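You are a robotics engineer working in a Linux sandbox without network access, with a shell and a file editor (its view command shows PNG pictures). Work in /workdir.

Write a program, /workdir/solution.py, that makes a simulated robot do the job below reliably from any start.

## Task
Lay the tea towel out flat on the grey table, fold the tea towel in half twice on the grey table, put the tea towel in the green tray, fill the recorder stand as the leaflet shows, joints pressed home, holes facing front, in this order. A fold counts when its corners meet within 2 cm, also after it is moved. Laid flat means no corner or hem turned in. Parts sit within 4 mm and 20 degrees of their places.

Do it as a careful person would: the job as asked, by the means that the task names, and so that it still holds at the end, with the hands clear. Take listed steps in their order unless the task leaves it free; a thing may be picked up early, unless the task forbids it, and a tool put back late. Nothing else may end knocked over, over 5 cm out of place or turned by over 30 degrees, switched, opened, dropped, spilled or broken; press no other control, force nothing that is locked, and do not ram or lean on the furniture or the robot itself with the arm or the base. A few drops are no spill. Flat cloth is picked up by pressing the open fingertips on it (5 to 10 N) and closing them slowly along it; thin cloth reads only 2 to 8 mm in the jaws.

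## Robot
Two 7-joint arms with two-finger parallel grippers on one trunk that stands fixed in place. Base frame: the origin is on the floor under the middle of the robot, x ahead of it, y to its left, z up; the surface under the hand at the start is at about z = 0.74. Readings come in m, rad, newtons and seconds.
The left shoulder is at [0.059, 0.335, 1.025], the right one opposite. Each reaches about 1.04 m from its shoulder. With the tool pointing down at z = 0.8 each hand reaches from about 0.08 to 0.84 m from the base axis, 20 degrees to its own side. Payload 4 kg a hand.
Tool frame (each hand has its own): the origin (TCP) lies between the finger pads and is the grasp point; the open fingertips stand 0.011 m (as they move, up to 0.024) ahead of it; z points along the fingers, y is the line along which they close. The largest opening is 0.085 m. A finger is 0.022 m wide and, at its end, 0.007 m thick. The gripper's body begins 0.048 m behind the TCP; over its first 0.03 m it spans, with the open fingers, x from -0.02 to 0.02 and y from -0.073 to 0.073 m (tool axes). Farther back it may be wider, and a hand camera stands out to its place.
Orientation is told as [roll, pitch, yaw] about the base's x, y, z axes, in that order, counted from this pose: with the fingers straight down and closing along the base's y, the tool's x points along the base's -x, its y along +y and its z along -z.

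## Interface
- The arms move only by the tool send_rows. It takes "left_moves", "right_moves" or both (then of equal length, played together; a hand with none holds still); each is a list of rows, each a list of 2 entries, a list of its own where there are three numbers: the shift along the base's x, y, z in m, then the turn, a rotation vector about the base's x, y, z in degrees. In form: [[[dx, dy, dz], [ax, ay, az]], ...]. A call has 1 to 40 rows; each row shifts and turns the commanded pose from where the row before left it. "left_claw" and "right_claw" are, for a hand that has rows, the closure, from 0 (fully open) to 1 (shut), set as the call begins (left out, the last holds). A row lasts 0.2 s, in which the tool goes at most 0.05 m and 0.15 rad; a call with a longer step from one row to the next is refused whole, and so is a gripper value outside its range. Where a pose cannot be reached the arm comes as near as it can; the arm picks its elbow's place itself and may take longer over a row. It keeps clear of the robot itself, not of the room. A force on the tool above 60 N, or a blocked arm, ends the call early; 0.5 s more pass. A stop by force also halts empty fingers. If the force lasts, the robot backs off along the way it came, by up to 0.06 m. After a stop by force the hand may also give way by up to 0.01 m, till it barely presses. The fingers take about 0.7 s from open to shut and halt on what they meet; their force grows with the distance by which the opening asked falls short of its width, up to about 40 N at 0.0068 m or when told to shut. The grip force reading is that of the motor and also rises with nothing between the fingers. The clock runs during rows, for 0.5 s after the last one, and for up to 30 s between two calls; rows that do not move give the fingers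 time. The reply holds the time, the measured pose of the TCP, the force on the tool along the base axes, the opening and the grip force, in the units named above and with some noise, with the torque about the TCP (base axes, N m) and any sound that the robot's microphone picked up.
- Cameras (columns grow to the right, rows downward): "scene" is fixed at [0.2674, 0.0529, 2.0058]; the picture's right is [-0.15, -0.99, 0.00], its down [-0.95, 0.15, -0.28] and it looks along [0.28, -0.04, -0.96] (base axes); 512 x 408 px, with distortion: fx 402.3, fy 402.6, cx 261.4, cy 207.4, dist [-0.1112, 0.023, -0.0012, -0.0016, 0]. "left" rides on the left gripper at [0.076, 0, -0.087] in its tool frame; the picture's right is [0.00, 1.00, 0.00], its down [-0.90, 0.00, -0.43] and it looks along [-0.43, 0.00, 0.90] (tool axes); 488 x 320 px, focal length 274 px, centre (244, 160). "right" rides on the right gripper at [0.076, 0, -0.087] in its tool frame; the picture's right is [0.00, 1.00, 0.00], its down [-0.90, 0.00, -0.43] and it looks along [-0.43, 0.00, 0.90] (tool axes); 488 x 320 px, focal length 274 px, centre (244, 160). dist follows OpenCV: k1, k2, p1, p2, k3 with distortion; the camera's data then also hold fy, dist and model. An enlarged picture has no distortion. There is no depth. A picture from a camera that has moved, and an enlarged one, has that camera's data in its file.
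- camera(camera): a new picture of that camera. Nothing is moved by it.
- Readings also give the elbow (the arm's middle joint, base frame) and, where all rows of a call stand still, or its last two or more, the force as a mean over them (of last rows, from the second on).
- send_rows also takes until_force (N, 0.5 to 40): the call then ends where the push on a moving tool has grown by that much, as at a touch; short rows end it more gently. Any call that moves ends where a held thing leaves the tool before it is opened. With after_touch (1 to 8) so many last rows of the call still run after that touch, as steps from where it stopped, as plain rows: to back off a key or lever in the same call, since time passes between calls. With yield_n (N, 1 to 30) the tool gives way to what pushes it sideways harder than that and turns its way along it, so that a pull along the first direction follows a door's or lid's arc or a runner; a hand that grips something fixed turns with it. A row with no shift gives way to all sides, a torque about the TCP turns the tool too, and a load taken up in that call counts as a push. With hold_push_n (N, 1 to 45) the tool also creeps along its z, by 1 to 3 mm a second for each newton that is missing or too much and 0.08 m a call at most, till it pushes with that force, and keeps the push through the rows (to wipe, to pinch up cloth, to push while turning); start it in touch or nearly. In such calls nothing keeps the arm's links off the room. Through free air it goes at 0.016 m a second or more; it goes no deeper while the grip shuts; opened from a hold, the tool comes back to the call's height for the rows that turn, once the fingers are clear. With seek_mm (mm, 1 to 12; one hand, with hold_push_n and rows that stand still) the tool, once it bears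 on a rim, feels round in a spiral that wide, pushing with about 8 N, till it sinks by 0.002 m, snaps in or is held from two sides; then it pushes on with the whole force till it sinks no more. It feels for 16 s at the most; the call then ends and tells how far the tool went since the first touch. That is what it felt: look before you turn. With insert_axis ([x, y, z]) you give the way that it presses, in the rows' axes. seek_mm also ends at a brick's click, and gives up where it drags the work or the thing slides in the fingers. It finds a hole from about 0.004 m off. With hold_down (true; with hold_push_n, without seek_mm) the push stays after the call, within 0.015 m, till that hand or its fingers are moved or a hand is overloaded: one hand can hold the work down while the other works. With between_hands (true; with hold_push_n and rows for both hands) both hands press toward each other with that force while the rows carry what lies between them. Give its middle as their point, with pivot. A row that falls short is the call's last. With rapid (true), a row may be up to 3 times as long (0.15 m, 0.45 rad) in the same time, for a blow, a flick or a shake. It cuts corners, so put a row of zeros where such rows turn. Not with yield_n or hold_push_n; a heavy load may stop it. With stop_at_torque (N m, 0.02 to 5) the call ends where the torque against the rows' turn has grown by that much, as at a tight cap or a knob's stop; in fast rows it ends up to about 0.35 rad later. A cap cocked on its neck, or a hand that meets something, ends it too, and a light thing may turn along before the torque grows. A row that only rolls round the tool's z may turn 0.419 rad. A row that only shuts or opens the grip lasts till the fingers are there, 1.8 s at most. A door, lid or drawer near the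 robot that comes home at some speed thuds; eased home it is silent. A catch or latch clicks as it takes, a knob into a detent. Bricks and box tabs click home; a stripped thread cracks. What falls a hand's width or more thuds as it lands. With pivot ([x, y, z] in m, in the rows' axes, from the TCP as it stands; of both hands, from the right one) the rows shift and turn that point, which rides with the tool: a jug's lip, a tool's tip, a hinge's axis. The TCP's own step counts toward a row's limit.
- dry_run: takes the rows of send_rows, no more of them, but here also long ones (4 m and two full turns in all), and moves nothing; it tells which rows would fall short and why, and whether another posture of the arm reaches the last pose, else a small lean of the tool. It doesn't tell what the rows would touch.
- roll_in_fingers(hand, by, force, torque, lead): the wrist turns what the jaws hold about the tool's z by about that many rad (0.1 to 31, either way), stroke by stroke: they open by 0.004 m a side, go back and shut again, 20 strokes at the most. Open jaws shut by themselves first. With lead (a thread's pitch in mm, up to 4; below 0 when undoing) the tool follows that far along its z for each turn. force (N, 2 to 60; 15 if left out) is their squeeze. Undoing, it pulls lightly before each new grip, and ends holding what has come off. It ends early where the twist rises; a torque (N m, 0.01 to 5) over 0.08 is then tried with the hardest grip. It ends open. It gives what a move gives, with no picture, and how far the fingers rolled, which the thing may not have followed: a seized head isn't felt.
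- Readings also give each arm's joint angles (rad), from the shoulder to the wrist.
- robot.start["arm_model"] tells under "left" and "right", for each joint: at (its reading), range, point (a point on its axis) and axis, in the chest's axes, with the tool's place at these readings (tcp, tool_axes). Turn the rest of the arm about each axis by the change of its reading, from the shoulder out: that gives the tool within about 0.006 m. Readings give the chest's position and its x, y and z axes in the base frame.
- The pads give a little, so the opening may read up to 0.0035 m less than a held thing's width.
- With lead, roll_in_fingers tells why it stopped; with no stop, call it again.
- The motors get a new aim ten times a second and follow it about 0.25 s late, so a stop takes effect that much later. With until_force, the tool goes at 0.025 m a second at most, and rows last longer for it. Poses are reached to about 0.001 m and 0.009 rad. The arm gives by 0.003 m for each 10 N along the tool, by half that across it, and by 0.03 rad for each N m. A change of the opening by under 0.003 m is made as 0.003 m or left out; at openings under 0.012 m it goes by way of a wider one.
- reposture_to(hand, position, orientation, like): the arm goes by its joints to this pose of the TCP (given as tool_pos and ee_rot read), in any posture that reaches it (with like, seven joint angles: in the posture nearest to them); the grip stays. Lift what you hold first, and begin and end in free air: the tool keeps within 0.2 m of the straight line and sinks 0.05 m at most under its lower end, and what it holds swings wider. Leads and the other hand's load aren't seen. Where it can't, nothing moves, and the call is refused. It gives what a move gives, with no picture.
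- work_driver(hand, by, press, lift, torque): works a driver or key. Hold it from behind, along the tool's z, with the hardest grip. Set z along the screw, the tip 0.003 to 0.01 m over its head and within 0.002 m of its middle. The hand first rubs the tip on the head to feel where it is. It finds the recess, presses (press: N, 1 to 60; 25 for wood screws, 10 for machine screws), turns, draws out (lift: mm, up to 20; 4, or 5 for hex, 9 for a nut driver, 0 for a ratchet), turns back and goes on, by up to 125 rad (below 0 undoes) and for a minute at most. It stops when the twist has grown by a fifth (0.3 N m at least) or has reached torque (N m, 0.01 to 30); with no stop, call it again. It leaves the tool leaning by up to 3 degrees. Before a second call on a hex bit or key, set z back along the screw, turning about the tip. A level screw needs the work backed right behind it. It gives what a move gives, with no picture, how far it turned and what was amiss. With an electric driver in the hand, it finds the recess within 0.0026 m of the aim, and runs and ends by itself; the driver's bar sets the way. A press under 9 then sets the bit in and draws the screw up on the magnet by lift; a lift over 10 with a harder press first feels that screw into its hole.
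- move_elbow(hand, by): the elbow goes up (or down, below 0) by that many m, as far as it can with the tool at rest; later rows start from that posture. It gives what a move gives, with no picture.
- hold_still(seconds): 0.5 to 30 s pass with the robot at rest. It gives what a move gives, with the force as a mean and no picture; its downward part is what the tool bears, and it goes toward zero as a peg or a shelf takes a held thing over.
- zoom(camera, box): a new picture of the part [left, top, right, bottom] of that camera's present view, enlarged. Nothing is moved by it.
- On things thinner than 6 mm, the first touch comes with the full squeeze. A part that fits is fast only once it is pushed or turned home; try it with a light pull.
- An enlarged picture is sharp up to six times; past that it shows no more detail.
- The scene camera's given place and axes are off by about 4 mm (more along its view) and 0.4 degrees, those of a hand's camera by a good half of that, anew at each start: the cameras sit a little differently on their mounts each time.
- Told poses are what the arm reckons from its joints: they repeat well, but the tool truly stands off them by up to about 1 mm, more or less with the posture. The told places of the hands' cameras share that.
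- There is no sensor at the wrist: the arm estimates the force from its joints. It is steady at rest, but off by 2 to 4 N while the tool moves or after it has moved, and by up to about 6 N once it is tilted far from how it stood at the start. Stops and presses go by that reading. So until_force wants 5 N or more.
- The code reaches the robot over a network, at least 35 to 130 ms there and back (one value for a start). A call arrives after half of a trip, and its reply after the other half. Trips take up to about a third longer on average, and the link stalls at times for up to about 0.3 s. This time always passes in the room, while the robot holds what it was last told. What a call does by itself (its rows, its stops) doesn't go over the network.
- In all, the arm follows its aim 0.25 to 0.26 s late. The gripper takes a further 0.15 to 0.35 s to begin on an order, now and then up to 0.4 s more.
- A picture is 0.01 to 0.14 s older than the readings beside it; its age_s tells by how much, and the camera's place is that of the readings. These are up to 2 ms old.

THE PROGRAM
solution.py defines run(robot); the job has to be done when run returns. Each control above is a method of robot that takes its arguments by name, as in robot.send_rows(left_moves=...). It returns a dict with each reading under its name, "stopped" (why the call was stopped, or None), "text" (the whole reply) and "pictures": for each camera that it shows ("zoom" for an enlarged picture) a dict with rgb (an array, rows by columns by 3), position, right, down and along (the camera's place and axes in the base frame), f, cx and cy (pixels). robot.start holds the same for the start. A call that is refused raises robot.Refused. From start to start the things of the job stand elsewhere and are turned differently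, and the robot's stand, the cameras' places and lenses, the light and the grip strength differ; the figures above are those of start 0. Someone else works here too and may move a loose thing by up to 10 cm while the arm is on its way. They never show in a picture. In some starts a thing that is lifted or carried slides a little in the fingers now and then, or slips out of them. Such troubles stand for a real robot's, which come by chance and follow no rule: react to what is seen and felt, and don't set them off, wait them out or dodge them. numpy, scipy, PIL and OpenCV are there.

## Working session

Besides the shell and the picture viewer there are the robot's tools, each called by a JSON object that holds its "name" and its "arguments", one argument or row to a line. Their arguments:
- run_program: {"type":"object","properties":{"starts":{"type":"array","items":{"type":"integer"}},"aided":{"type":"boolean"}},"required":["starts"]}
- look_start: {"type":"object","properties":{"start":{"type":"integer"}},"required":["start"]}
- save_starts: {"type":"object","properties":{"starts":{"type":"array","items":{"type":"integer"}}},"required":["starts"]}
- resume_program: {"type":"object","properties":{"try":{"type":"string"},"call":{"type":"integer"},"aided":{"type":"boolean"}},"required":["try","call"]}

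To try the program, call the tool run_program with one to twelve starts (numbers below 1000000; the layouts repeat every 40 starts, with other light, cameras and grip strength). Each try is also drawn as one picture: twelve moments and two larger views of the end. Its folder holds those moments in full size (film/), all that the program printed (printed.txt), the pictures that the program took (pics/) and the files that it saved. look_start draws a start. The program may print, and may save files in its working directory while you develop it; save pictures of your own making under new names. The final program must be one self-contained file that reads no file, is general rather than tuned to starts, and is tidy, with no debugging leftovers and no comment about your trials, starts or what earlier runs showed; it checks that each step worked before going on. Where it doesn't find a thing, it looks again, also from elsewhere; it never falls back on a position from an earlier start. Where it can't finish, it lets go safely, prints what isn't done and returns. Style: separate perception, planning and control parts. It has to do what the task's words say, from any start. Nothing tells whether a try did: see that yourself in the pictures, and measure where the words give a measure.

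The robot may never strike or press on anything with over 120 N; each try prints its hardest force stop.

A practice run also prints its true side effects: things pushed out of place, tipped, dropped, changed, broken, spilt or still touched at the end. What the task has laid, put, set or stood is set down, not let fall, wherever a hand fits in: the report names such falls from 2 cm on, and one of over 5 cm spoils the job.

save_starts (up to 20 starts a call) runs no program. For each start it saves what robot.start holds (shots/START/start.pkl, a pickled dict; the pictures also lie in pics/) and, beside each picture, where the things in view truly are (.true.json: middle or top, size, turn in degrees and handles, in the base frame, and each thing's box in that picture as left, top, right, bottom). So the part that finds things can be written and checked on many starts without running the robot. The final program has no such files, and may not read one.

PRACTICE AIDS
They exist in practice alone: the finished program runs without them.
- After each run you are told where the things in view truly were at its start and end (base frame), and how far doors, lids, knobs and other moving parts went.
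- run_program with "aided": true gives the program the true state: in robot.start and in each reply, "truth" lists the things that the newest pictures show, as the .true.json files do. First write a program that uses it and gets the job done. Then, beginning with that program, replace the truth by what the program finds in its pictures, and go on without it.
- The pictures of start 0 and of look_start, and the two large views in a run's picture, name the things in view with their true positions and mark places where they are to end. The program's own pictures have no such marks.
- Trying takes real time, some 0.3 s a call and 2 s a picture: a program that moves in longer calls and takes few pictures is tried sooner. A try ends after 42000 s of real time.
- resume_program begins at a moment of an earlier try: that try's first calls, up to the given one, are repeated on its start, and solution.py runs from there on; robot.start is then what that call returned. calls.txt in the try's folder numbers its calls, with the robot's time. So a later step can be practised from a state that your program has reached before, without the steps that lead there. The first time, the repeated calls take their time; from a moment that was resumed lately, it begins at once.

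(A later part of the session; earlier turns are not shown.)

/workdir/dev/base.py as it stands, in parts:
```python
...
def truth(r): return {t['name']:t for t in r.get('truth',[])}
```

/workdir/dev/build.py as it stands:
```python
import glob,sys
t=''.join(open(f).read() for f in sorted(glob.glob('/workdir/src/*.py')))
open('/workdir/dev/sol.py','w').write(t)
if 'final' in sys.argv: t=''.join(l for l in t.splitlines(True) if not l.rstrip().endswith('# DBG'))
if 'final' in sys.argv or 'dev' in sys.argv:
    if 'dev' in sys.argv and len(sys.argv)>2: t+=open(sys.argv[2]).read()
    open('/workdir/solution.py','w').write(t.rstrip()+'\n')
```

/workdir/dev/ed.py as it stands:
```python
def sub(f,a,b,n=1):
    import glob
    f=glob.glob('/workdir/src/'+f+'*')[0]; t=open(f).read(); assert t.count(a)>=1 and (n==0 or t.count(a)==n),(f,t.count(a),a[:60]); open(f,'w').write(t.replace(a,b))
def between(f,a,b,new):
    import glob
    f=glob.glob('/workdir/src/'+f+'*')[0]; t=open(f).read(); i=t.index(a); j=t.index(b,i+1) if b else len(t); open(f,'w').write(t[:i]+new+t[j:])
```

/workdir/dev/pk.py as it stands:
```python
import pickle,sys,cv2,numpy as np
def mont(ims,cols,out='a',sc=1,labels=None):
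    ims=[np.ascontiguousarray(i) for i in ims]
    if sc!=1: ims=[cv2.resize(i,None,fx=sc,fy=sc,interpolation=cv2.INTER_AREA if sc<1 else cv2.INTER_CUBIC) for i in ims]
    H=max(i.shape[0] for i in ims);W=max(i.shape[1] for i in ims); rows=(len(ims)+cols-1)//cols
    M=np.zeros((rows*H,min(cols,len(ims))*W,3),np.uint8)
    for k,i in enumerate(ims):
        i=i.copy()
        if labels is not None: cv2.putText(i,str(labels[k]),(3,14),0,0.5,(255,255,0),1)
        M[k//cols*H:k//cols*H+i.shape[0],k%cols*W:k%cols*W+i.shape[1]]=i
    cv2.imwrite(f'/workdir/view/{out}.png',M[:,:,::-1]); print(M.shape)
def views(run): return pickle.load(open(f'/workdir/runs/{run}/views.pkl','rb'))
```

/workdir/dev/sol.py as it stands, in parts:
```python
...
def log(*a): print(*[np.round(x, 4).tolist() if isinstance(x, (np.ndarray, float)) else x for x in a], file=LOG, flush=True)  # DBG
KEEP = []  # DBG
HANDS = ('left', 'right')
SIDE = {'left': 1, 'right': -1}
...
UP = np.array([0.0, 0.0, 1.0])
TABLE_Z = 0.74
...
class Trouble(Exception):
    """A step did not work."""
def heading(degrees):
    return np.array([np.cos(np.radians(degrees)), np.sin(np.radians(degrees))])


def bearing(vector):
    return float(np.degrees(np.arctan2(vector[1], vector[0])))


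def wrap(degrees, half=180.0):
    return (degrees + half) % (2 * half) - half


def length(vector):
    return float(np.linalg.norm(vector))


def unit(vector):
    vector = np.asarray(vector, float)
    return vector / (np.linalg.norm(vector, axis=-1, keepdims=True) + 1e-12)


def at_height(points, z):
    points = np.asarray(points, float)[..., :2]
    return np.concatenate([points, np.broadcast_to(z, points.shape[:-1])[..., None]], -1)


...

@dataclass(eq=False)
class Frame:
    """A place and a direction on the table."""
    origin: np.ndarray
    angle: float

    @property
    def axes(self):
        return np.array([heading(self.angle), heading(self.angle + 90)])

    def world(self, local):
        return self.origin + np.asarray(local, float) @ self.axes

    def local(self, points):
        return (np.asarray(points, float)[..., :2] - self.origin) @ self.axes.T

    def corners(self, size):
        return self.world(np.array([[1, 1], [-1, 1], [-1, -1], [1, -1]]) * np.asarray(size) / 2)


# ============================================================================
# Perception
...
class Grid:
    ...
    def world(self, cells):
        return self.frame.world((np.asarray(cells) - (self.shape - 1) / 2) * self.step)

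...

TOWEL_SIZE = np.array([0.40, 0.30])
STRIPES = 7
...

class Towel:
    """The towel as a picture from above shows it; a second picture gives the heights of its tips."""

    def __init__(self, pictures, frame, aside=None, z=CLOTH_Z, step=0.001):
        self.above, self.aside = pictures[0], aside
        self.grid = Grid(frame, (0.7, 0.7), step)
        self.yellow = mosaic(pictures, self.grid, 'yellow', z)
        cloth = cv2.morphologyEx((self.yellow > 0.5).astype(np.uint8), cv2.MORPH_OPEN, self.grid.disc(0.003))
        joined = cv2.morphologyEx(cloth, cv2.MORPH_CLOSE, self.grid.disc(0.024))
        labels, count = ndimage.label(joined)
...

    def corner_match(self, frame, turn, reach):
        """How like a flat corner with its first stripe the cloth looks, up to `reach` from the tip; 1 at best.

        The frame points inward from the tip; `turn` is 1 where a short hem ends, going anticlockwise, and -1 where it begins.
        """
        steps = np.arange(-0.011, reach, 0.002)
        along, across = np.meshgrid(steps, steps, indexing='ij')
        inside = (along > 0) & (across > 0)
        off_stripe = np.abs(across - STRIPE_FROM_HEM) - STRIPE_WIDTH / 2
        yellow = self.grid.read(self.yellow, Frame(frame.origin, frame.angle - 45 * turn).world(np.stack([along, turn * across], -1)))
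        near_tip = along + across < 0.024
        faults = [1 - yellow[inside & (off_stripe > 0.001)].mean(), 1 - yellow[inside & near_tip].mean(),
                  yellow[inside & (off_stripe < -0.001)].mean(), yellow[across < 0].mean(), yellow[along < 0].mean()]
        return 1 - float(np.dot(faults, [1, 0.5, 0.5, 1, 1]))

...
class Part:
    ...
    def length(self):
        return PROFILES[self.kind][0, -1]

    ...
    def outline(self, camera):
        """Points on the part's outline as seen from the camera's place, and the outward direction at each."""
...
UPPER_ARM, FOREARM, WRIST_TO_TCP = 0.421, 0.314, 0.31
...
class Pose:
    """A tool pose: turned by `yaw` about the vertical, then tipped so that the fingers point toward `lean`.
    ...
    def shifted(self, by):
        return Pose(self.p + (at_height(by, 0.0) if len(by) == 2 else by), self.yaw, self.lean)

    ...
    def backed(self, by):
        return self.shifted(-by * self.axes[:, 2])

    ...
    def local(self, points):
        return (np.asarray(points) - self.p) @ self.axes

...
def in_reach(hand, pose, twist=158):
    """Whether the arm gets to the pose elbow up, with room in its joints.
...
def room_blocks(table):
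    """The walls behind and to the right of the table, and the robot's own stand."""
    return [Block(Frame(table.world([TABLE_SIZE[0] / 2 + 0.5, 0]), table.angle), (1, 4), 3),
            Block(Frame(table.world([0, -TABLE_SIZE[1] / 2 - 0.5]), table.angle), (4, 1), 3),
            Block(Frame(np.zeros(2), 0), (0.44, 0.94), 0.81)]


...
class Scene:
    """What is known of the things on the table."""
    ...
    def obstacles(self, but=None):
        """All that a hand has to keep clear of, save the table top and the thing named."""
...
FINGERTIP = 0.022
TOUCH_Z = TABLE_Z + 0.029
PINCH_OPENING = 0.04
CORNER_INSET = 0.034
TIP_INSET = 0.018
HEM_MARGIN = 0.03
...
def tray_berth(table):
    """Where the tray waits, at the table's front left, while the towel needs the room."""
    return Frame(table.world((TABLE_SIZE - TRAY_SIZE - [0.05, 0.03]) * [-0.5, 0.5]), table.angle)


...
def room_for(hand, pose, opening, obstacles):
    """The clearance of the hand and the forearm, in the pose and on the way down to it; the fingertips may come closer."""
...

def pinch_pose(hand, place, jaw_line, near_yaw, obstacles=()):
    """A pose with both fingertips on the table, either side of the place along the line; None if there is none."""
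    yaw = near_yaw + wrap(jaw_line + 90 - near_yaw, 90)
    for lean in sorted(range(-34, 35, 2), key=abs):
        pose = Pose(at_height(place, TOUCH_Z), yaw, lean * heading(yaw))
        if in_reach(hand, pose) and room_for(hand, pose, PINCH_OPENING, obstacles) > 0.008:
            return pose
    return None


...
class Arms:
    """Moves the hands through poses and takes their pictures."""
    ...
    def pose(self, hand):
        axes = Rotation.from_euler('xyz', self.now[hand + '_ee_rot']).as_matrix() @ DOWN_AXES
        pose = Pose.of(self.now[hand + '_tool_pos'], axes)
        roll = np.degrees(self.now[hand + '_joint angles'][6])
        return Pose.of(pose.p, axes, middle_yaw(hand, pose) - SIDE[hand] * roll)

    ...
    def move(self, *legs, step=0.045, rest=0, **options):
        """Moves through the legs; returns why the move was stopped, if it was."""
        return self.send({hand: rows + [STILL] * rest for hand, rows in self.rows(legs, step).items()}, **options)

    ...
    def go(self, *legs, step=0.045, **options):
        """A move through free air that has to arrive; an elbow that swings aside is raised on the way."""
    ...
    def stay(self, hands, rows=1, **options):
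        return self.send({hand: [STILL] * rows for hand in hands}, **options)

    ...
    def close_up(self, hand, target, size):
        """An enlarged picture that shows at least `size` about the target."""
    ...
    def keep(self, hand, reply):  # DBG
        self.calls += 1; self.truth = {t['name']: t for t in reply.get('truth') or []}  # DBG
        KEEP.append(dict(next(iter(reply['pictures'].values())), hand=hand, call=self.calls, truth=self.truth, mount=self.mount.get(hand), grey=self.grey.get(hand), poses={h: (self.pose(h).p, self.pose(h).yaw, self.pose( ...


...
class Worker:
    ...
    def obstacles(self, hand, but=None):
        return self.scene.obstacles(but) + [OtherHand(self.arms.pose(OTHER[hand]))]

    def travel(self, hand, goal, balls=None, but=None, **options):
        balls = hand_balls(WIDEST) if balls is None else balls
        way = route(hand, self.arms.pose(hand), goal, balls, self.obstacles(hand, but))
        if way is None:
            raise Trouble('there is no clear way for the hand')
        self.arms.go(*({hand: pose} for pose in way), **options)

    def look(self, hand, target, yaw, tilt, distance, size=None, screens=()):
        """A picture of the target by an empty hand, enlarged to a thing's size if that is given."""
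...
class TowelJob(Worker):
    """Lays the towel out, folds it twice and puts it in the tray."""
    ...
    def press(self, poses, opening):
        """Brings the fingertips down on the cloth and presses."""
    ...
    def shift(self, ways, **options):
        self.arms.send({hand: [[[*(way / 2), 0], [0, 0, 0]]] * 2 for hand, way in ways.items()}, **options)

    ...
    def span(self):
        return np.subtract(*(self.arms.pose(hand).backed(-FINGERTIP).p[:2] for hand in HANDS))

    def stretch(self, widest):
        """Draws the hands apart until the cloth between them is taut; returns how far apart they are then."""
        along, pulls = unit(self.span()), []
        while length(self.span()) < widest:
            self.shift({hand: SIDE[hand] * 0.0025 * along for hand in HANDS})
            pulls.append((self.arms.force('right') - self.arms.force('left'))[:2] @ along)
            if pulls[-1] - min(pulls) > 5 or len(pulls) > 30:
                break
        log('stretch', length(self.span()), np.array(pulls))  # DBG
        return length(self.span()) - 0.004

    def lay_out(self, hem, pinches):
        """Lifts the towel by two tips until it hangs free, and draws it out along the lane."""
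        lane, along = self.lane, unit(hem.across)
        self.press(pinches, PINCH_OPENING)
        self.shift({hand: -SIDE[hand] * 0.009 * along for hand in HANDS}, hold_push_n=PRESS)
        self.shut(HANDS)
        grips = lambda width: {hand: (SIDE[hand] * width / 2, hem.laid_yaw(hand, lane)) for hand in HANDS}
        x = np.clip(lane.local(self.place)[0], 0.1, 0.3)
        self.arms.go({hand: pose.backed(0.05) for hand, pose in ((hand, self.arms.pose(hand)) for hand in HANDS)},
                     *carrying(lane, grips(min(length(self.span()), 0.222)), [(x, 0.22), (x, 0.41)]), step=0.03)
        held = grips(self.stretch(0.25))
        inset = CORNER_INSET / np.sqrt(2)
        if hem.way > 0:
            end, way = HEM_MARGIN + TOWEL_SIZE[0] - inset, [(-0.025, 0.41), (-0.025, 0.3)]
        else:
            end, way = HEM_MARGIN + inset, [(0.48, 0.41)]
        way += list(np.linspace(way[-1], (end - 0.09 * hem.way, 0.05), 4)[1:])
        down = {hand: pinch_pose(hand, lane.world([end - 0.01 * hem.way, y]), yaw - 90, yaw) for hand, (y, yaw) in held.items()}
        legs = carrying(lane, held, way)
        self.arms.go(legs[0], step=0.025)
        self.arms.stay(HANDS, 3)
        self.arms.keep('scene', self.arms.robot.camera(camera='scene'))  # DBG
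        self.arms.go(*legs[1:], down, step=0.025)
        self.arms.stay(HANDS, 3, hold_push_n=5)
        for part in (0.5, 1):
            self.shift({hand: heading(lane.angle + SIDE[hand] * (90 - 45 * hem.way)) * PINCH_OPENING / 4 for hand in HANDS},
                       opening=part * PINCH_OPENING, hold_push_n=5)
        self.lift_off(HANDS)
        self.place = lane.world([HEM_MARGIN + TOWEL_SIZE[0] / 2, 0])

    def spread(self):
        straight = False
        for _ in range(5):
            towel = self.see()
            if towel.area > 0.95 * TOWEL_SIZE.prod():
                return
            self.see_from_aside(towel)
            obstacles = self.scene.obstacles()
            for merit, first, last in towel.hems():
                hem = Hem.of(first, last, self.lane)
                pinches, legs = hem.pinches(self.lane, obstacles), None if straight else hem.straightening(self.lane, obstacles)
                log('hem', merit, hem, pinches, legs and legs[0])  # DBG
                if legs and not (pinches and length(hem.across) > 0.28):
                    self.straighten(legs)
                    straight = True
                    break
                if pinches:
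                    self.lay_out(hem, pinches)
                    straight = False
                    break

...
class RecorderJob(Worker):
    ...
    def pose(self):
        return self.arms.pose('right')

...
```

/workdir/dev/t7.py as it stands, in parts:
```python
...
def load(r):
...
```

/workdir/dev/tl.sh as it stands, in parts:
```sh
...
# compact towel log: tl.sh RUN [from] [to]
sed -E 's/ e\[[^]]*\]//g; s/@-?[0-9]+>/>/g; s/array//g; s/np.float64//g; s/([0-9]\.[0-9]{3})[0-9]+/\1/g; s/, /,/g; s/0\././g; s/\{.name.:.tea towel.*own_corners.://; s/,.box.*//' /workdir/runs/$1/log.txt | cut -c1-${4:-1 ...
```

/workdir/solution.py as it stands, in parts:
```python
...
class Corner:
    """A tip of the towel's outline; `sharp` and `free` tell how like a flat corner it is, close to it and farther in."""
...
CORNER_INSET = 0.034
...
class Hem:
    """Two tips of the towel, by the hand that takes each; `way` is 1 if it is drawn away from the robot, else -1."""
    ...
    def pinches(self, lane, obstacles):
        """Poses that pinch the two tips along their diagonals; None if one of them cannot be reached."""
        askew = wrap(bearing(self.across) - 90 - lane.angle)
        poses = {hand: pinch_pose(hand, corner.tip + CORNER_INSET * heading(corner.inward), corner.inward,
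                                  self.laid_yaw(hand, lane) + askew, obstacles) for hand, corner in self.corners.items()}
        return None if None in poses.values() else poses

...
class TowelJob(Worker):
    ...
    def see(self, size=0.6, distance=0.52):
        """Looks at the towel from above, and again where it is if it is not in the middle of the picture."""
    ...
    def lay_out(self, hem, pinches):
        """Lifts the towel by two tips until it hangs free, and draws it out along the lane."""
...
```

View /workdir/view/a.png

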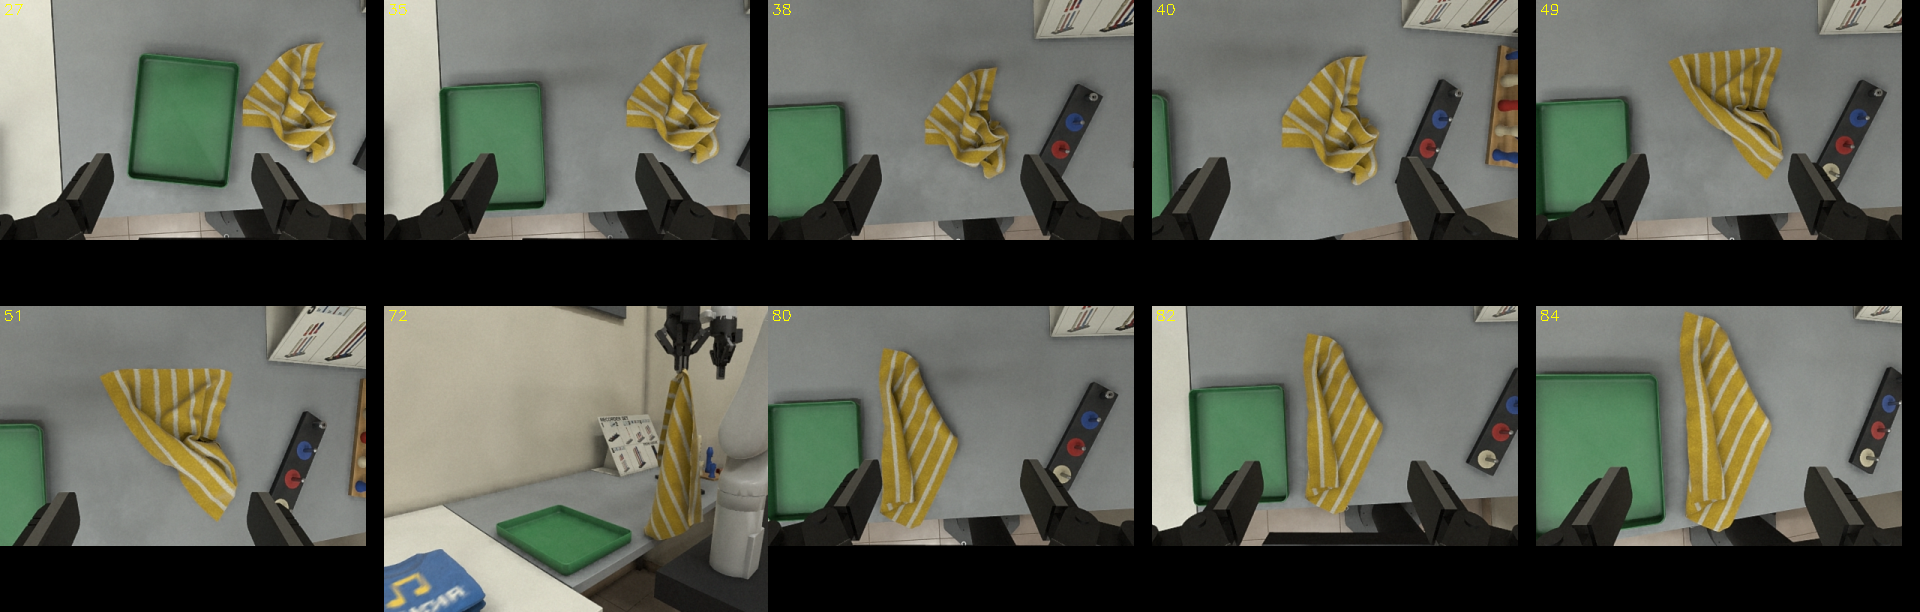

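```bash
cd /workdir && grep -E '#5[5-9] |#60 ' runs/036_start36/log.txt | grep -oE '#[0-9]+|g0\.[0-9]+' | tr '\n' ' '; sed -i 's/(\[0-9\]\\.\[0-9\]{3})\[0-9\]+/([^g][0-9]\\.[0-9]{3})[0-9]+/' dev/tl.sh; cat dev/tl.sh; sed -n '50,52p' runs/036_start36/calls.txt
cat > dev/xr.py <<'E'


def resumed(robot,run):
    arms=Arms(robot); arms.mount,arms.grey,fr=pickle.load(open(f'/workdir/runs/{run}/state.pkl','rb'))
    scene=Scene(*[Frame(*f) for f in fr]); arms.walls=room_blocks(scene.table); job=TowelJob(arms,scene); scene.tray=tray_berth(scene.table)
    return arms,job
def side(job,hand,target,yaw,size=.1,tilt=65,dist=.33):
    try: return job.look(hand,target,yaw,tilt,dist,size)
    except Trouble as t: log('side',t)
def run(robot):
    try: test(robot)
    except Exception:
        import traceback; log(traceback.format_exc())
    finally: pickle.dump(KEEP,open('views.pkl','wb'))
E
cat > dev/x4.py <<'E'
def test(robot):
    arms,job=resumed(robot,'036_start36')
    tip=np.array([.687,.022]); inw=130
    p=pinch_pose('right',tip+.034*heading(inw),inw,225)
    side(job,'left',at_height(p.p,.755),inw+90+110,.08,62,.36)
    z=lambda: (arms.close_up('left',arms.pose('right').p-.012*UP,.08),arms.close_up('right',arms.pose('right').p-.015*UP,.07))
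    job.travel('right',p.backed(.08),opening=.04); arms.move({'right':p},step=.025); arms.stay(['right'],3,hold_push_n=7); z()
    for o in (.03,.02,.01,0): arms.stay(['right'],1,opening=o,hold_push_n=7); z()
    arms.move({'right':p.backed(.03)},step=.02); z()
E
cat dev/xr.py dev/x4.py > /tmp/x.py; python dev/build.py dev /tmp/x.py
```

```text
#55 g0.04 g0.0405 #56 g0.0405 g0.04 #57 g0.018 g0.0192 #58 g0.0027 g0.0013 #59 g0.0027 g0.0008 #60 g0.0027 g0.0008 #!/bin/bash
# compact towel log: tl.sh RUN [from] [to]
sed -E 's/ e\[[^]]*\]//g; s/@-?[0-9]+>/>/g; s/array//g; s/np.float64//g; s/([^g][0-9]\.[0-9]{3})[0-9]+/\1/g; s/, /,/g; s/0\././g; s/\{.name.:.tea towel.*own_corners.://; s/,.box.*//' /workdir/runs/$1/log.txt | cut -c1-${4:-190} | sed -n "${2:-1},${3:-999}p"
50 99.5 s send_rows
51 99.6 s zoom
52 104.8 s send_rows
```

{"name": "resume_program", "arguments": {
  "try": "runs/036_start36",
  "call": 51
}}

```text
start 36: the program ran to its end; ended at 126 s after 22 calls; force stops 0; side effects: none; picture: runs/037_start36/film.png
truly, at the start (base frame, m): tea towel middle [0.486, 0.074, 0.757], its own corners [[0.389, 0.022, 0.755], [0.453, 0.073, 0.741], [0.649, 0.028, 0.761], [0.46, 0.207, 0.741]], 30% lying open; grey table top [0.593, 0.044, 0.74], turned -87.0 degrees; towel tray top [0.472, 0.345, 0.744], turned -96.0 degrees; recorder stand middle [0.474, -0.141, 0.765], turned -117.0 degrees; cleaning rod middle [0.668, -0.444, 0.855], turned -98.0 degrees; cream foot joint middle [0.485, -0.354, 0.781], turned -98.0 degrees; red foot joint middle [0.431, -0.485, 0.754], turned 161.0 degrees; blue foot joint middle [0.422, -0.345, 0.781], turned -98.0 degrees; cream middle joint middle [0.538, -0.431, 0.835], turned -98.0 degrees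; cream head joint middle [0.612, -0.373, 0.811], turned -98.0 degrees; red middle joint middle [0.602, -0.44, 0.835], turned -98.0 degrees; red head joint middle [0.548, -0.364, 0.811], turned -98.0 degrees; blue middle joint middle [0.675, -0.382, 0.835], turned -98.0 degrees; blue head joint middle [0.475, -0.422, 0.811], turned -98.0 degrees; drying board middle [0.543, -0.397, 0.759], turned -98.0 degrees; green tray middle [0.472, 0.345, 0.755], turned -96.0 degrees
truly, at the end (base frame, m): tea towel middle [0.538, 0.12, 0.753], its own corners [[0.358, 0.06, 0.742], [0.462, 0.095, 0.741], [0.697, 0.018, 0.741], [0.657, 0.308, 0.741]], 50% lying open; grey table top [0.593, 0.044, 0.74], turned -87.0 degrees; towel tray top [0.413, 0.511, 0.744], turned -87.0 degrees; recorder stand middle [0.474, -0.141, 0.765], turned -117.0 degrees; cleaning rod middle [0.668, -0.444, 0.855], turned -98.0 degrees; cream foot joint middle [0.485, -0.354, 0.781], turned -98.0 degrees; red foot joint middle [0.431, -0.485, 0.754], turned 161.0 degrees; blue foot joint middle [0.422, -0.345, 0.781], turned -98.0 degrees; cream middle joint middle [0.538, -0.431, 0.835], turned -98.0 degrees; cream head joint middle [0.612, -0.373, 0.811], turned -98.0 degrees; red middle joint middle [0.602, -0.44, 0.835], turned -98.0 degrees; red head joint middle [0.548, -0.364, 0.811], turned -98.0 degrees; blue middle joint middle [0.675, -0.382, 0.835], turned -98.0 degrees; blue head joint middle [0.475, -0.422, 0.811], turned -98.0 degrees; green tray middle [0.413, 0.511, 0.755], turned -87.0 degrees; leaflet middle [0.825, -0.277, 0.873], turned -88.0 degrees
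```

```bash
cd /workdir; cat > dev/v.py <<'E'
import sys; sys.path.insert(0,'/workdir/dev')
from pk import *
V=views(sys.argv[1]); sel=eval(sys.argv[2]) if len(sys.argv)>2 else V
mont([v['rgb'][:320] if v['hand']!='scene' else cv2.resize(v['rgb'],None,fx=320/v['rgb'].shape[0],fy=320/v['rgb'].shape[0],interpolation=cv2.INTER_AREA) for v in [dict(v,rgb=cv2.resize(v['rgb'],(488,320),interpolation=cv2.INTER_AREA)) if v['hand']!='scene' else v for v in sel]],int(sys.argv[3]) if len(sys.argv)>3 else 4,sc=float(sys.argv[4]) if len(sys.argv)>4 else .8,labels=[v['call'] for v in sel])
E
dev/tl.sh 037_start36; python dev/v.py 037_start36 'V[1::2]+V[2::2]' 6 .65
```

```text
   #1 t106 l<[.51,.231,.918] y310 l37> F[-.4,.5,1.3] g.0853  
   #3 t112 r<[.664,.047,.850] y220 l2> F[-.3,2.2,-1.0] g.04  
   #4 t113 r<[.664,.046,.766] y220 l2> F[-.3,1.2,-3.1] g.04  
   #5 t114 r<[.665,.047,.764] y220 l2> F[-2.1,1.7,6.5] g.0405 7  
   #8 t116 r<[.667,.047,.765] y220 l2> F[-1.7,.3,6.8] g.028 7  
   #11 t117 r<[.668,.046,.766] y220 l2> F[-1.3,.3,7.3] g.0185 7  
   #14 t119 r<[.667,.047,.766] y220 l2> F[-1.3,-.2,6.7] g.0092 7  
   #17 t124 r<[.667,.047,.765] y220 l2> F[-.1,.6,6.9] g.0 7  
   #20 t126 r<[.661,.046,.788] y220 l2> F[-.7,2.1,-1.5] g.0  
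(416, 1902, 3)
```

View /workdir/view/a.png

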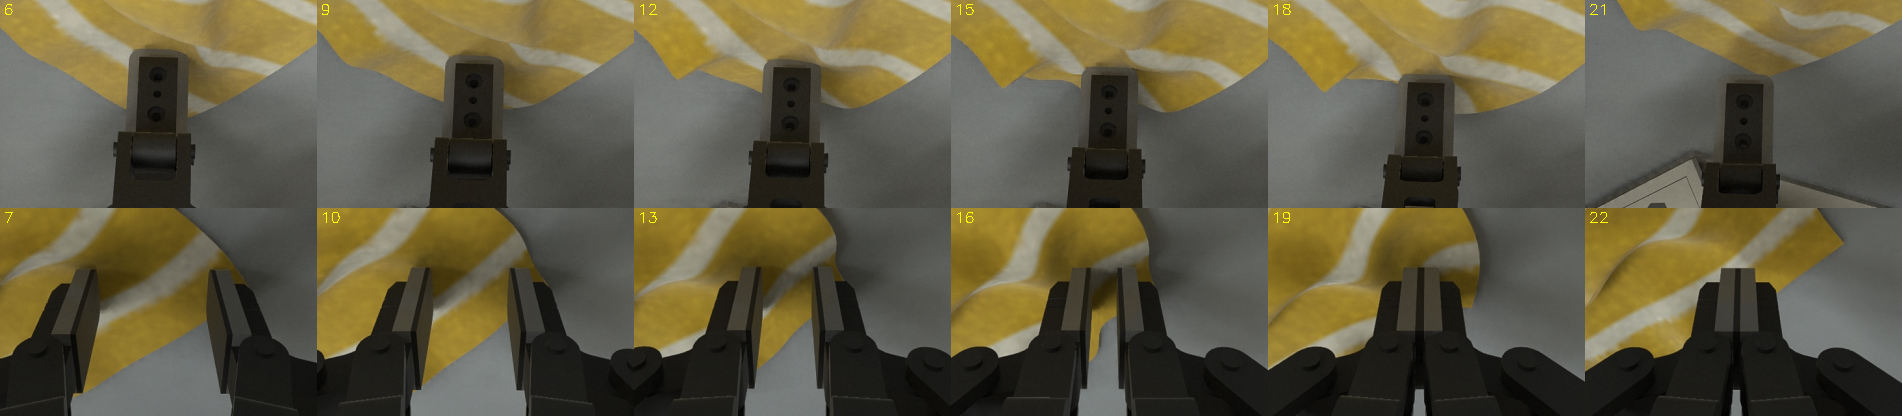

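```bash
cd /workdir && cat > dev/b.sh <<'E'
#!/bin/bash
cd /workdir; cat dev/xr.py dev/$1.py > /tmp/x.py; python dev/build.py dev /tmp/x.py; python -m py_compile solution.py
E
chmod +x dev/b.sh; cat > dev/x4.py <<'E'
PINCH_OPENING=.052; CORNER_INSET=.042
def test(robot):
    arms,job=resumed(robot,'036_start36')
    hem=Hem({'right':Corner(np.array([.687,.022]),133,1,1,0),'left':Corner(np.array([.655,.309]),248,1,1,0)},1)
    sh=job.shut
    def shut(h):
        sh(h)
        for k in h: arms.close_up(k,arms.pose(k).p-.015*UP,.07)
    job.shut=shut
    job.lay_out(hem,hem.pinches(job.lane,[]))
    tw=job.see()
    for c in arms.truth['tea towel']['own_corners']: arms.close_up('left',c,.1)
E
dev/b.sh x4
```

```text
(no output)
```

{"name": "resume_program", "arguments": {
  "try": "runs/036_start36",
  "call": 51,
  "aided": true
}}

```text
start 36: the program ran to its end; ended at 150 s after 28 calls; force stops 0; side effects: none; picture: runs/038_start36/film.png
truly, at the start (base frame, m): tea towel middle [0.486, 0.074, 0.757], its own corners [[0.389, 0.022, 0.755], [0.453, 0.073, 0.741], [0.649, 0.028, 0.761], [0.46, 0.207, 0.741]], 30% lying open; grey table top [0.593, 0.044, 0.74], turned -87.0 degrees; towel tray top [0.472, 0.345, 0.744], turned -96.0 degrees; recorder stand middle [0.474, -0.141, 0.765], turned -117.0 degrees; cleaning rod middle [0.668, -0.444, 0.855], turned -98.0 degrees; cream foot joint middle [0.485, -0.354, 0.781], turned -98.0 degrees; red foot joint middle [0.431, -0.485, 0.754], turned 161.0 degrees; blue foot joint middle [0.422, -0.345, 0.781], turned -98.0 degrees; cream middle joint middle [0.538, -0.431, 0.835], turned -98.0 degrees; cream head joint middle [0.612, -0.373, 0.811], turned -98.0 degrees; red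 middle joint middle [0.602, -0.44, 0.835], turned -98.0 degrees; red head joint middle [0.548, -0.364, 0.811], turned -98.0 degrees; blue middle joint middle [0.675, -0.382, 0.835], turned -98.0 degrees; blue head joint middle [0.475, -0.422, 0.811], turned -98.0 degrees; drying board middle [0.543, -0.397, 0.759], turned -98.0 degrees; green tray middle [0.472, 0.345, 0.755], turned -96.0 degrees
truly, at the end (base frame, m): tea towel middle [0.521, 0.187, 0.741], its own corners [[0.311, 0.319, 0.741], [0.339, 0.03, 0.743], [0.723, 0.054, 0.741], [0.702, 0.342, 0.741]], 98% lying open; grey table top [0.593, 0.044, 0.74], turned -87.0 degrees; towel tray top [0.413, 0.511, 0.744], turned -87.0 degrees; recorder stand middle [0.474, -0.141, 0.765], turned -117.0 degrees; cleaning rod middle [0.668, -0.444, 0.855], turned -98.0 degrees; cream foot joint middle [0.485, -0.354, 0.781], turned -98.0 degrees; red foot joint middle [0.431, -0.485, 0.754], turned 161.0 degrees; blue foot joint middle [0.422, -0.345, 0.781], turned -98.0 degrees; cream middle joint middle [0.538, -0.431, 0.835], turned -98.0 degrees; cream head joint middle [0.612, -0.373, 0.811], turned -98.0 degrees; red middle joint middle [0.602, -0.44, 0.835], turned -98.0 degrees; red head joint middle [0.548, -0.364, 0.811], turned -98.0 degrees; blue middle joint middle [0.675, -0.382, 0.835], turned -98.0 degrees; blue head joint middle [0.475, -0.422, 0.811], turned -98.0 degrees; drying board middle [0.543, -0.397, 0.759], turned -98.0 degrees
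```

```bash
cd /workdir; dev/tl.sh 038_start36; python dev/v.py 038_start36 V 4 .9
```

```text
   #1 t104 l<[.636,.312,.848] y158 l1> F[-.8,-.3,.1] g.052  
   #2 t109 r<[.656,.051,.850] y223 l2> F[-1.1,.1,.3] g.052  
   #3 t111 r<[.658,.052,.766] y223 l2> F[-.3,.8,-2.4] g.052 l<[.639,.270,.768] y158 l0> F[.4,1.0,2.4] g.052  
   #4 t112 r<[.660,.053,.762] y223 l2> F[-3.0,-.1,6.8] g.0525 l<[.639,.27,.764] y158 l0> F[.4,1.6,2.5] g.052 7  
   #5 t113 l<[.640,.261,.762] y158 l0> F[.7,1.8,3.1] g.052 r<[.659,.060,.762] y223 l2> F[-.4,-1.8,5.3] g.0525 7  
   #6 t115 l<[.643,.261,.765] y158 l0> F[.7,.0,6.7] g.0245 r<[.660,.061,.765] y223 l3> F[-1.5,.9,8.0] g.0253 7  
   #7 t118 l<[.642,.259,.765] y158 l0> F[.3,-.4,8.0] g.0025 r<[.660,.062,.766] y223 l3> F[.0,1.8,6.8] g.0025 7  
   #10 t122 l<[.509,.280,1.167] y138 l0> F[1.5,-2.4,-.5] g.0025 r<[.514,.078,1.162] y228 l13> F[-.6,2.7,-3.1] g.0025  
   #11 t123 l<[.511,.279,1.172] y138 l0> F[1.0,-1.6,-.4] g.0025 r<[.517,.078,1.172] y228 l14> F[-2.9,3.0,-4.1] g.0025  
   #12 t124 l<[.510,.280,1.172] y138 l0> F[1.7,-4.7,-.5] g.0025 r<[.516,.077,1.172] y228 l14> F[-2.0,5.8,-5.1] g.0025  
   #13 t124 l<[.510,.281,1.172] y138 l0> F[1.9,-7.8,-.3] g.0025 r<[.516,.076,1.172] y228 l14> F[-2.5,8.5,-4.8] g.0025  
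stretch .200 [1.682,16.512]
   #14 t127 l<[.236,.266,1.172] y139 l0> F[2.3,-6.7,.9] g.0025 r<[.249,.065,1.172] y228 l1> F[.7,1.1,-3.3] g.0025  
   #15 t128 l<[.236,.266,1.172] y139 l1> F[2.1,-6.1,1.1] g.0025 r<[.249,.065,1.172] y228 l0> F[.9,9.5,-3.4] g.0025  
   #17 t135 l<[.652,.287,.768] y138 l0> F[-1.1,-2.0,.3] g.0025 r<[.661,.090,.769] y228 l6> F[-1.2,4.5,-2.1] g.0025  
   #18 t136 l<[.652,.287,.767] y138 l0> F[-1.1,-2.1,3.9] g.0025 r<[.663,.090,.766] y228 l6> F[-3.4,3.8,5.5] g.0025 5  
   #19 t137 l<[.660,.298,.765] y138 l0> F[-1.9,-1.2,1.6] g.0265 r<[.674,.080,.765] y228 l6> F[-.6,1.9,3.9] g.0265 5  
   #20 t139 l<[.669,.307,.763] y138 l0> F[-1.7,-1.4,1.1] g.0525 r<[.683,.070,.762] y228 l6> F[-.4,.0,2.4] g.0527 5  
   #21 t140 l<[.669,.307,.823] y138 l0> F[-.4,1.0,.1] g.0525 r<[.677,.067,.818] y228 l5> F[-1.9,2.7,-.4] g.0525  
   #22 t145 r<[.418,-.369,1.099] y180 l0> F[-1.6,2.6,-3.6] g.0525  
   #23 t149 l<[.465,.180,1.149] y180 l25> F[.3,2.5,2.2] g.0853  
SEE .112 {'name': 'tea towel','centre': [.521,.187,.741],'corners': [[.339,.03,.743],[.723,.054,.741],[.702,.342,.741],[.311,.319,.741]],'top_z': .751,'own_corners': [[.311,.319,.741],[.339,
(576, 1756, 3)
```

View /workdir/view/a.png

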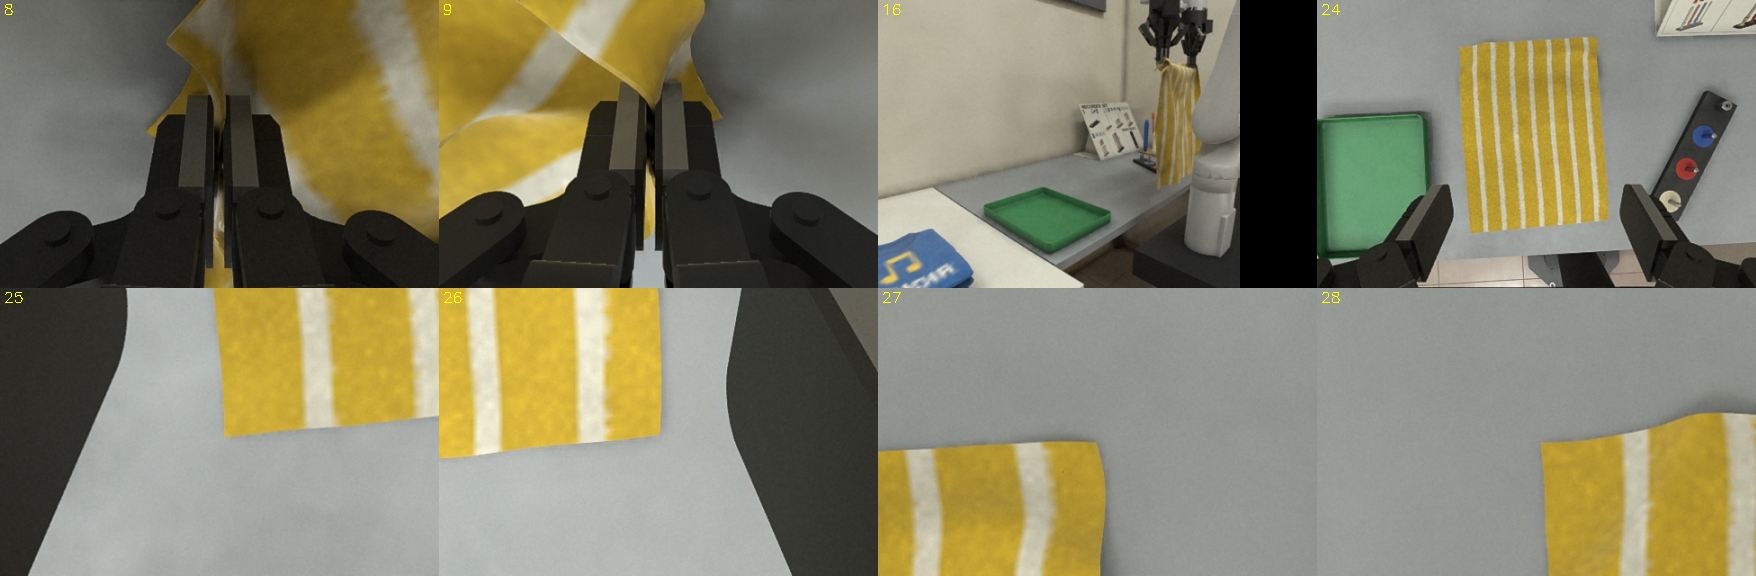

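```bash
cd /workdir
python - <<'E'
import sys; sys.path.insert(0,'/workdir/dev')
from ed import *
sub('30','TOWEL_SIZE = np.array([0.40, 0.30])','TOWEL_SIZE = np.array([0.39, 0.29])')
sub('60','PINCH_OPENING = 0.04\nCORNER_INSET = 0.034','PINCH_OPENING = 0.052\nCORNER_INSET = 0.042\nCREASE_INSET = 0.02')
sub('30','''class Towel:
''','''@dataclass(eq=False)
class Sheet:
    """Four straight sides fitted to the towel's outline; `fault` is how far the outline strays from them."""
    corners: np.ndarray
    fault: float

    @property
    def middles(self):
        """The middles of the far, left, near and right side."""
        return (self.corners + np.roll(self.corners, 1, 0)) / 2

    @property
    def sides(self):
        return np.linalg.norm(self.corners - np.roll(self.corners, 1, 0), axis=1)

    def misfit(self, size):
        return float(np.abs(self.sides - np.tile(size[::-1], 2)).max())


class Towel:
''')
sub('30','''    def corner_match(self''','''    def sheet(self):
        frame = self.grid.frame
        frame = Frame(self.centre, frame.angle + wrap(cv2.minAreaRect(self.outline.astype(np.float32))[2] - frame.angle, 45))
        points, lines = frame.local(self.outline), []
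        scaled = points / np.abs(points).max(0)
        for angle in range(0, 360, 90):
            out, along = heading(angle), heading(angle + 90)
            side = points[scaled @ out > 1.1 * np.abs(scaled @ along)]
            slope, offset = np.polyfit(side @ along, side @ out, 1) if len(side) > 5 else (0, 0)
            lines.append([*(out - slope * along), -offset])
        crossings = np.cross(lines, np.roll(lines, -1, 0))
        corners = frame.world(crossings[:, :2] / crossings[:, 2:])
        rim = np.concatenate([np.linspace(a, b, 200) for a, b in zip(corners, np.roll(corners, 1, 0))])
        apart = np.linalg.norm(rim[:, None] - self.outline, axis=2)
        return Sheet(corners, float(max(apart.min(0).max(), apart.min(1).max())))

    def corner_match(self''')
sub('60','''def pinch_pose(hand, place, jaw_line, near_yaw, obstacles=()):''','''def crease_poses(ends, z, yaw, obstacles=()):
    """Poses with the fingertips at a crease's ends, by hand, closing across it, the wrists leaned apart if need be."""
    along = unit(ends['left'] - ends['right'])
    least = np.degrees((0.225 - length(ends['left'] - ends['right'])) / WRIST_TO_TCP)
    options = {}
    for hand in HANDS:
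        poses = {lean: Pose(at_height(ends[hand], z), yaw + wrap(bearing(along) - yaw, 90), lean * along).backed(FINGERTIP)
                 for lean in range(-36, 37, 2)}
        options[hand] = {lean: pose for lean, pose in poses.items()
                         if in_reach(hand, pose) and (not obstacles or room_for(hand, pose, PINCH_OPENING, obstacles) > 0.008)}
    leans = [(left, right) for left in options['left'] for right in options['right'] if right - left >= least]
    if not leans:
        raise Trouble('the crease is out of reach')
    return {hand: options[hand][lean] for hand, lean in zip(HANDS, min(leans, key=length))}


def pinch_pose(hand, place, jaw_line, near_yaw, obstacles=()):''')
sub('80','''        log('stretch', length(self.span()), np.array(pulls))  # DBG
        return length(self.span()) - 0.004''','''        log('stretch', length(self.span()), np.array(pulls))  # DBG
        self.shift({hand: -SIDE[hand] * 0.0025 * along for hand in HANDS})
        return length(self.span())''')
sub('80','min(length(self.span()), 0.222)','min(length(self.span()), 0.19)')
sub('80','''    def spread(self):''','''    def fold(self, left, right, half, yaw):
        """Pinches the towel at both ends of a middle line, lifts it, and draws it in over the table's edge."""
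        lane, along = self.lane, unit(left - right)
        ends = {'left': left - CREASE_INSET * along, 'right': right + CREASE_INSET * along}
        self.press(crease_poses(ends, TOUCH_Z - FINGERTIP, yaw, self.scene.obstacles()), PINCH_OPENING)
        self.shut(HANDS)
        width, turn = length(self.span()) - 0.002, wrap(lane.angle + 90 - bearing(along))
        start = np.r_[(left + right) / 2, lane.angle - turn, TABLE_Z + half + 0.025]
        way = [start - [0, 0, 0, half - 0.02], *np.linspace(start, np.r_[lane.world([-0.025, 0]), lane.angle, start[3]], 4)]
        way += [np.r_[lane.world([x, 0]), lane.angle, TABLE_Z + z]
                for x, z in ((-0.025, half - 0.04), (half - 0.02, 0.035), (half + HEM_MARGIN, 0.008))]
        legs = [crease_poses({hand: Frame(np.array([x, y]), angle).world([0, SIDE[hand] * width / 2]) for hand in HANDS},
                             z, yaw + angle - start[2]) for x, y, angle, z in way]
        self.arms.go(*legs[:5], step=0.02)
        self.arms.stay(HANDS, 3)
        self.arms.keep('scene', self.arms.robot.camera(camera='scene'))  # DBG
        self.arms.go(*legs[5:], step=0.02)
        self.arms.stay(HANDS, opening=0.034)
        self.arms.go({hand: self.arms.pose(hand).shifted(at_height(0.012 * heading(lane.angle), 0.06)) for hand in HANDS}, step=0.02)
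        self.place = lane.world([HEM_MARGIN + half / 2, 0])

    def spread(self):''')
E
cat >> dev/xr.py <<'E'
def report(job,size=.6,dist=.52):
    tw=job.see(size,dist); s=tw.sheet(); C=np.array(job.arms.truth['tea towel']['own_corners'])
    log('sheet',s.sides,s.fault,'true 03 12 01 23 02 13',[int(1000*length(C[i]-C[j])) for i,j in ((0,3),(1,2),(0,1),(2,3),(0,2),(1,3))]); return s
def spy(job):
    sh=job.shut; arms=job.arms
    def shut(h):
        sh(h)
        for k in h: arms.close_up(k,arms.pose(k).p-.015*UP,.07)
    job.shut=shut
E
cat > dev/x4.py <<'E'
def test(robot):
    arms,job=resumed(robot,'036_start36'); spy(job); job.place=job.lane.world([.23,0])
    s=report(job)
    job.fold(s.middles[1],s.middles[3],.195,270)
    s=report(job,.35,.42)
E
dev/b.sh x4; tail -1 runs/038_start36/calls.txt
```

```text
79 149.6 s zoom
```

{"name": "resume_program", "arguments": {
  "try": "runs/038_start36",
  "call": 75,
  "aided": true
}}

```text
start 36: the program ran to its end; ended at 208 s after 23 calls; force stops 0; side effects: none; picture: runs/039_start36/film.png
truly, at the start (base frame, m): tea towel middle [0.486, 0.074, 0.757], its own corners [[0.389, 0.022, 0.755], [0.453, 0.073, 0.741], [0.649, 0.028, 0.761], [0.46, 0.207, 0.741]], 30% lying open; grey table top [0.593, 0.044, 0.74], turned -87.0 degrees; towel tray top [0.472, 0.345, 0.744], turned -96.0 degrees; recorder stand middle [0.474, -0.141, 0.765], turned -117.0 degrees; cleaning rod middle [0.668, -0.444, 0.855], turned -98.0 degrees; cream foot joint middle [0.485, -0.354, 0.781], turned -98.0 degrees; red foot joint middle [0.431, -0.485, 0.754], turned 161.0 degrees; blue foot joint middle [0.422, -0.345, 0.781], turned -98.0 degrees; cream middle joint middle [0.538,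 -0.431, 0.835], turned -98.0 degrees; cream head joint middle [0.612, -0.373, 0.811], turned -98.0 degrees; red middle joint middle [0.602, -0.44, 0.835], turned -98.0 degrees; red head joint middle [0.548, -0.364, 0.811], turned -98.0 degrees; blue middle joint middle [0.675, -0.382, 0.835], turned -98.0 degrees; blue head joint middle [0.475, -0.422, 0.811], turned -98.0 degrees; drying board middle [0.543, -0.397, 0.759], turned -98.0 degrees; green tray middle [0.472, 0.345, 0.755], turned -96.0 degrees
truly, at the end (base frame, m): tea towel middle [0.404, 0.173, 0.742], its own corners [[0.304, 0.321, 0.742], [0.318, 0.029, 0.745], [0.321, 0.019, 0.742], [0.306, 0.314, 0.741]], 51% lying open; grey table top [0.593, 0.044, 0.74], turned -87.0 degrees; towel tray top [0.413, 0.511, 0.744], turned -87.0 degrees; recorder stand middle [0.474, -0.141, 0.765], turned -117.0 degrees; cleaning rod middle [0.668, -0.444, 0.855], turned -98.0 degrees; cream foot joint middle [0.485, -0.354, 0.781], turned -98.0 degrees; red foot joint middle [0.431, -0.485, 0.754], turned 161.0 degrees; blue foot joint middle [0.422, -0.345, 0.781], turned -98.0 degrees; cream middle joint middle [0.538, -0.431, 0.835], turned -98.0 degrees; cream head joint middle [0.612, -0.373, 0.811], turned -98.0 degrees; red middle joint middle [0.602, -0.44, 0.835], turned -98.0 degrees; red head joint middle [0.548, -0.364, 0.811], turned -98.0 degrees; blue middle joint middle [0.675, -0.382, 0.835], turned -98.0 degrees; blue head joint middle [0.475, -0.422, 0.811], turned -98.0 degrees; drying board middle [0.543, -0.397, 0.759], turned -98.0 degrees
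```

```bash
cd /workdir; dev/tl.sh 039_start36; python dev/v.py 039_start36 V 3 .9
```

```text
   #1 t151 r<[.420,-.370,1.1] y180 l0> F[-1.1,2.7,-2.2] g.0525  
   #2 t153 l<[.465,.174,1.151] y180 l26> F[1.1,3.5,.7] g.0853  
SEE .112 {'name': 'tea towel','centre': [.521,.187,.741],'corners': [[.339,.03,.743],[.723,.054,.741],[.702,.342,.741],[.311,.319,.741]],'top_z': .751,'own_corners': [[.311,.319,.741],[.339,
sheet [.288,.390,.292,.382] .006 true 03 12 01 23 02 13 [391,384,290,288,489,478]
   #4 t159 l<[.509,.321,.848] y275 l0> F[.5,1.3,.6] g.0525  
   #5 t164 r<[.529,.063,.848] y275 l0> F[-.2,.4,-1.2] g.0525  
   #6 t166 l<[.509,.311,.768] y275 l0> F[-.5,1.2,3.5] g.0525 r<[.529,.062,.77] y275 l0> F[-1.3,.2,-1.3] g.0525  
   #7 t168 l<[.509,.311,.765] y275 l0> F[-.5,.2,1.7] g.0525 r<[.529,.062,.762] y275 l0> F[-.3,-.1,3.8] g.0527 7  
   #8 t173 l<[.509,.311,.765] y275 l0> F[-.6,.4,7.0] g.0265 r<[.530,.064,.765] y275 l0> F[-1.6,.7,7.8] g.0248 7  
   #9 t179 l<[.511,.311,.765] y275 l0> F[-.3,2.3,7.0] g.0025 r<[.531,.064,.765] y275 l1> F[.4,1.5,7.9] g.0027 7  
   #12 t185 l<[.233,.285,.978] y273 l0> F[.6,1.1,1.9] g.0025 r<[.246,.037,.975] y273 l1> F[.1,.2,-1.9] g.0027  
   #13 t186 l<[.235,.283,.981] y273 l0> F[.7,1.4,.0] g.0025 r<[.248,.038,.982] y273 l0> F[-1.1,.3,-2.8] g.0027  
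   #14 t188 l<[.235,.284,.981] y273 l0> F[.7,.0,-.1] g.0025 r<[.248,.038,.982] y273 l0> F[-1.0,.2,-2.8] g.0027  
   #16 t193 l<[.485,.297,.770] y273 l0> F[-1.6,-.4,2.5] g.0025 r<[.498,.053,.769] y273 l0> F[-.5,-.2,-1.2] g.0027  
   #17 t194 l<[.485,.297,.770] y273 l0> F[-1.7,-.3,2.1] g.0345 r<[.497,.053,.768] y273 l0> F[-.4,-.3,-1.5] g.0335  
   #18 t196 l<[.497,.298,.831] y273 l0> F[-.6,.0,-1.2] g.0345 r<[.510,.053,.829] y273 l0> F[-.3,1.4,-3.6] g.0335  
   #19 t201 r<[.419,-.37,1.099] y180 l0> F[.4,1.4,-3.0] g.0335  
   #20 t206 l<[.363,.170,1.050] y180 l25> F[.0,-1.0,1.1] g.0853  
   #22 t208 l<[.377,.173,1.171] y180 l25> F[-2.8,.5,1.5] g.0853  
SEE .057 {'name': 'tea towel','centre': [.404,.173,.742],'corners': [[.321,.019,.742],[.513,.034,.748],[.501,.32,.742],[.304,.321,.742]],'top_z': .749,'own_corners': [[.304,.321,.742],[.318,
sheet [.289,.193,.300,.194] .005 true 03 12 01 23 02 13 [7,10,292,295,302,285]
(576, 1317, 3)
```

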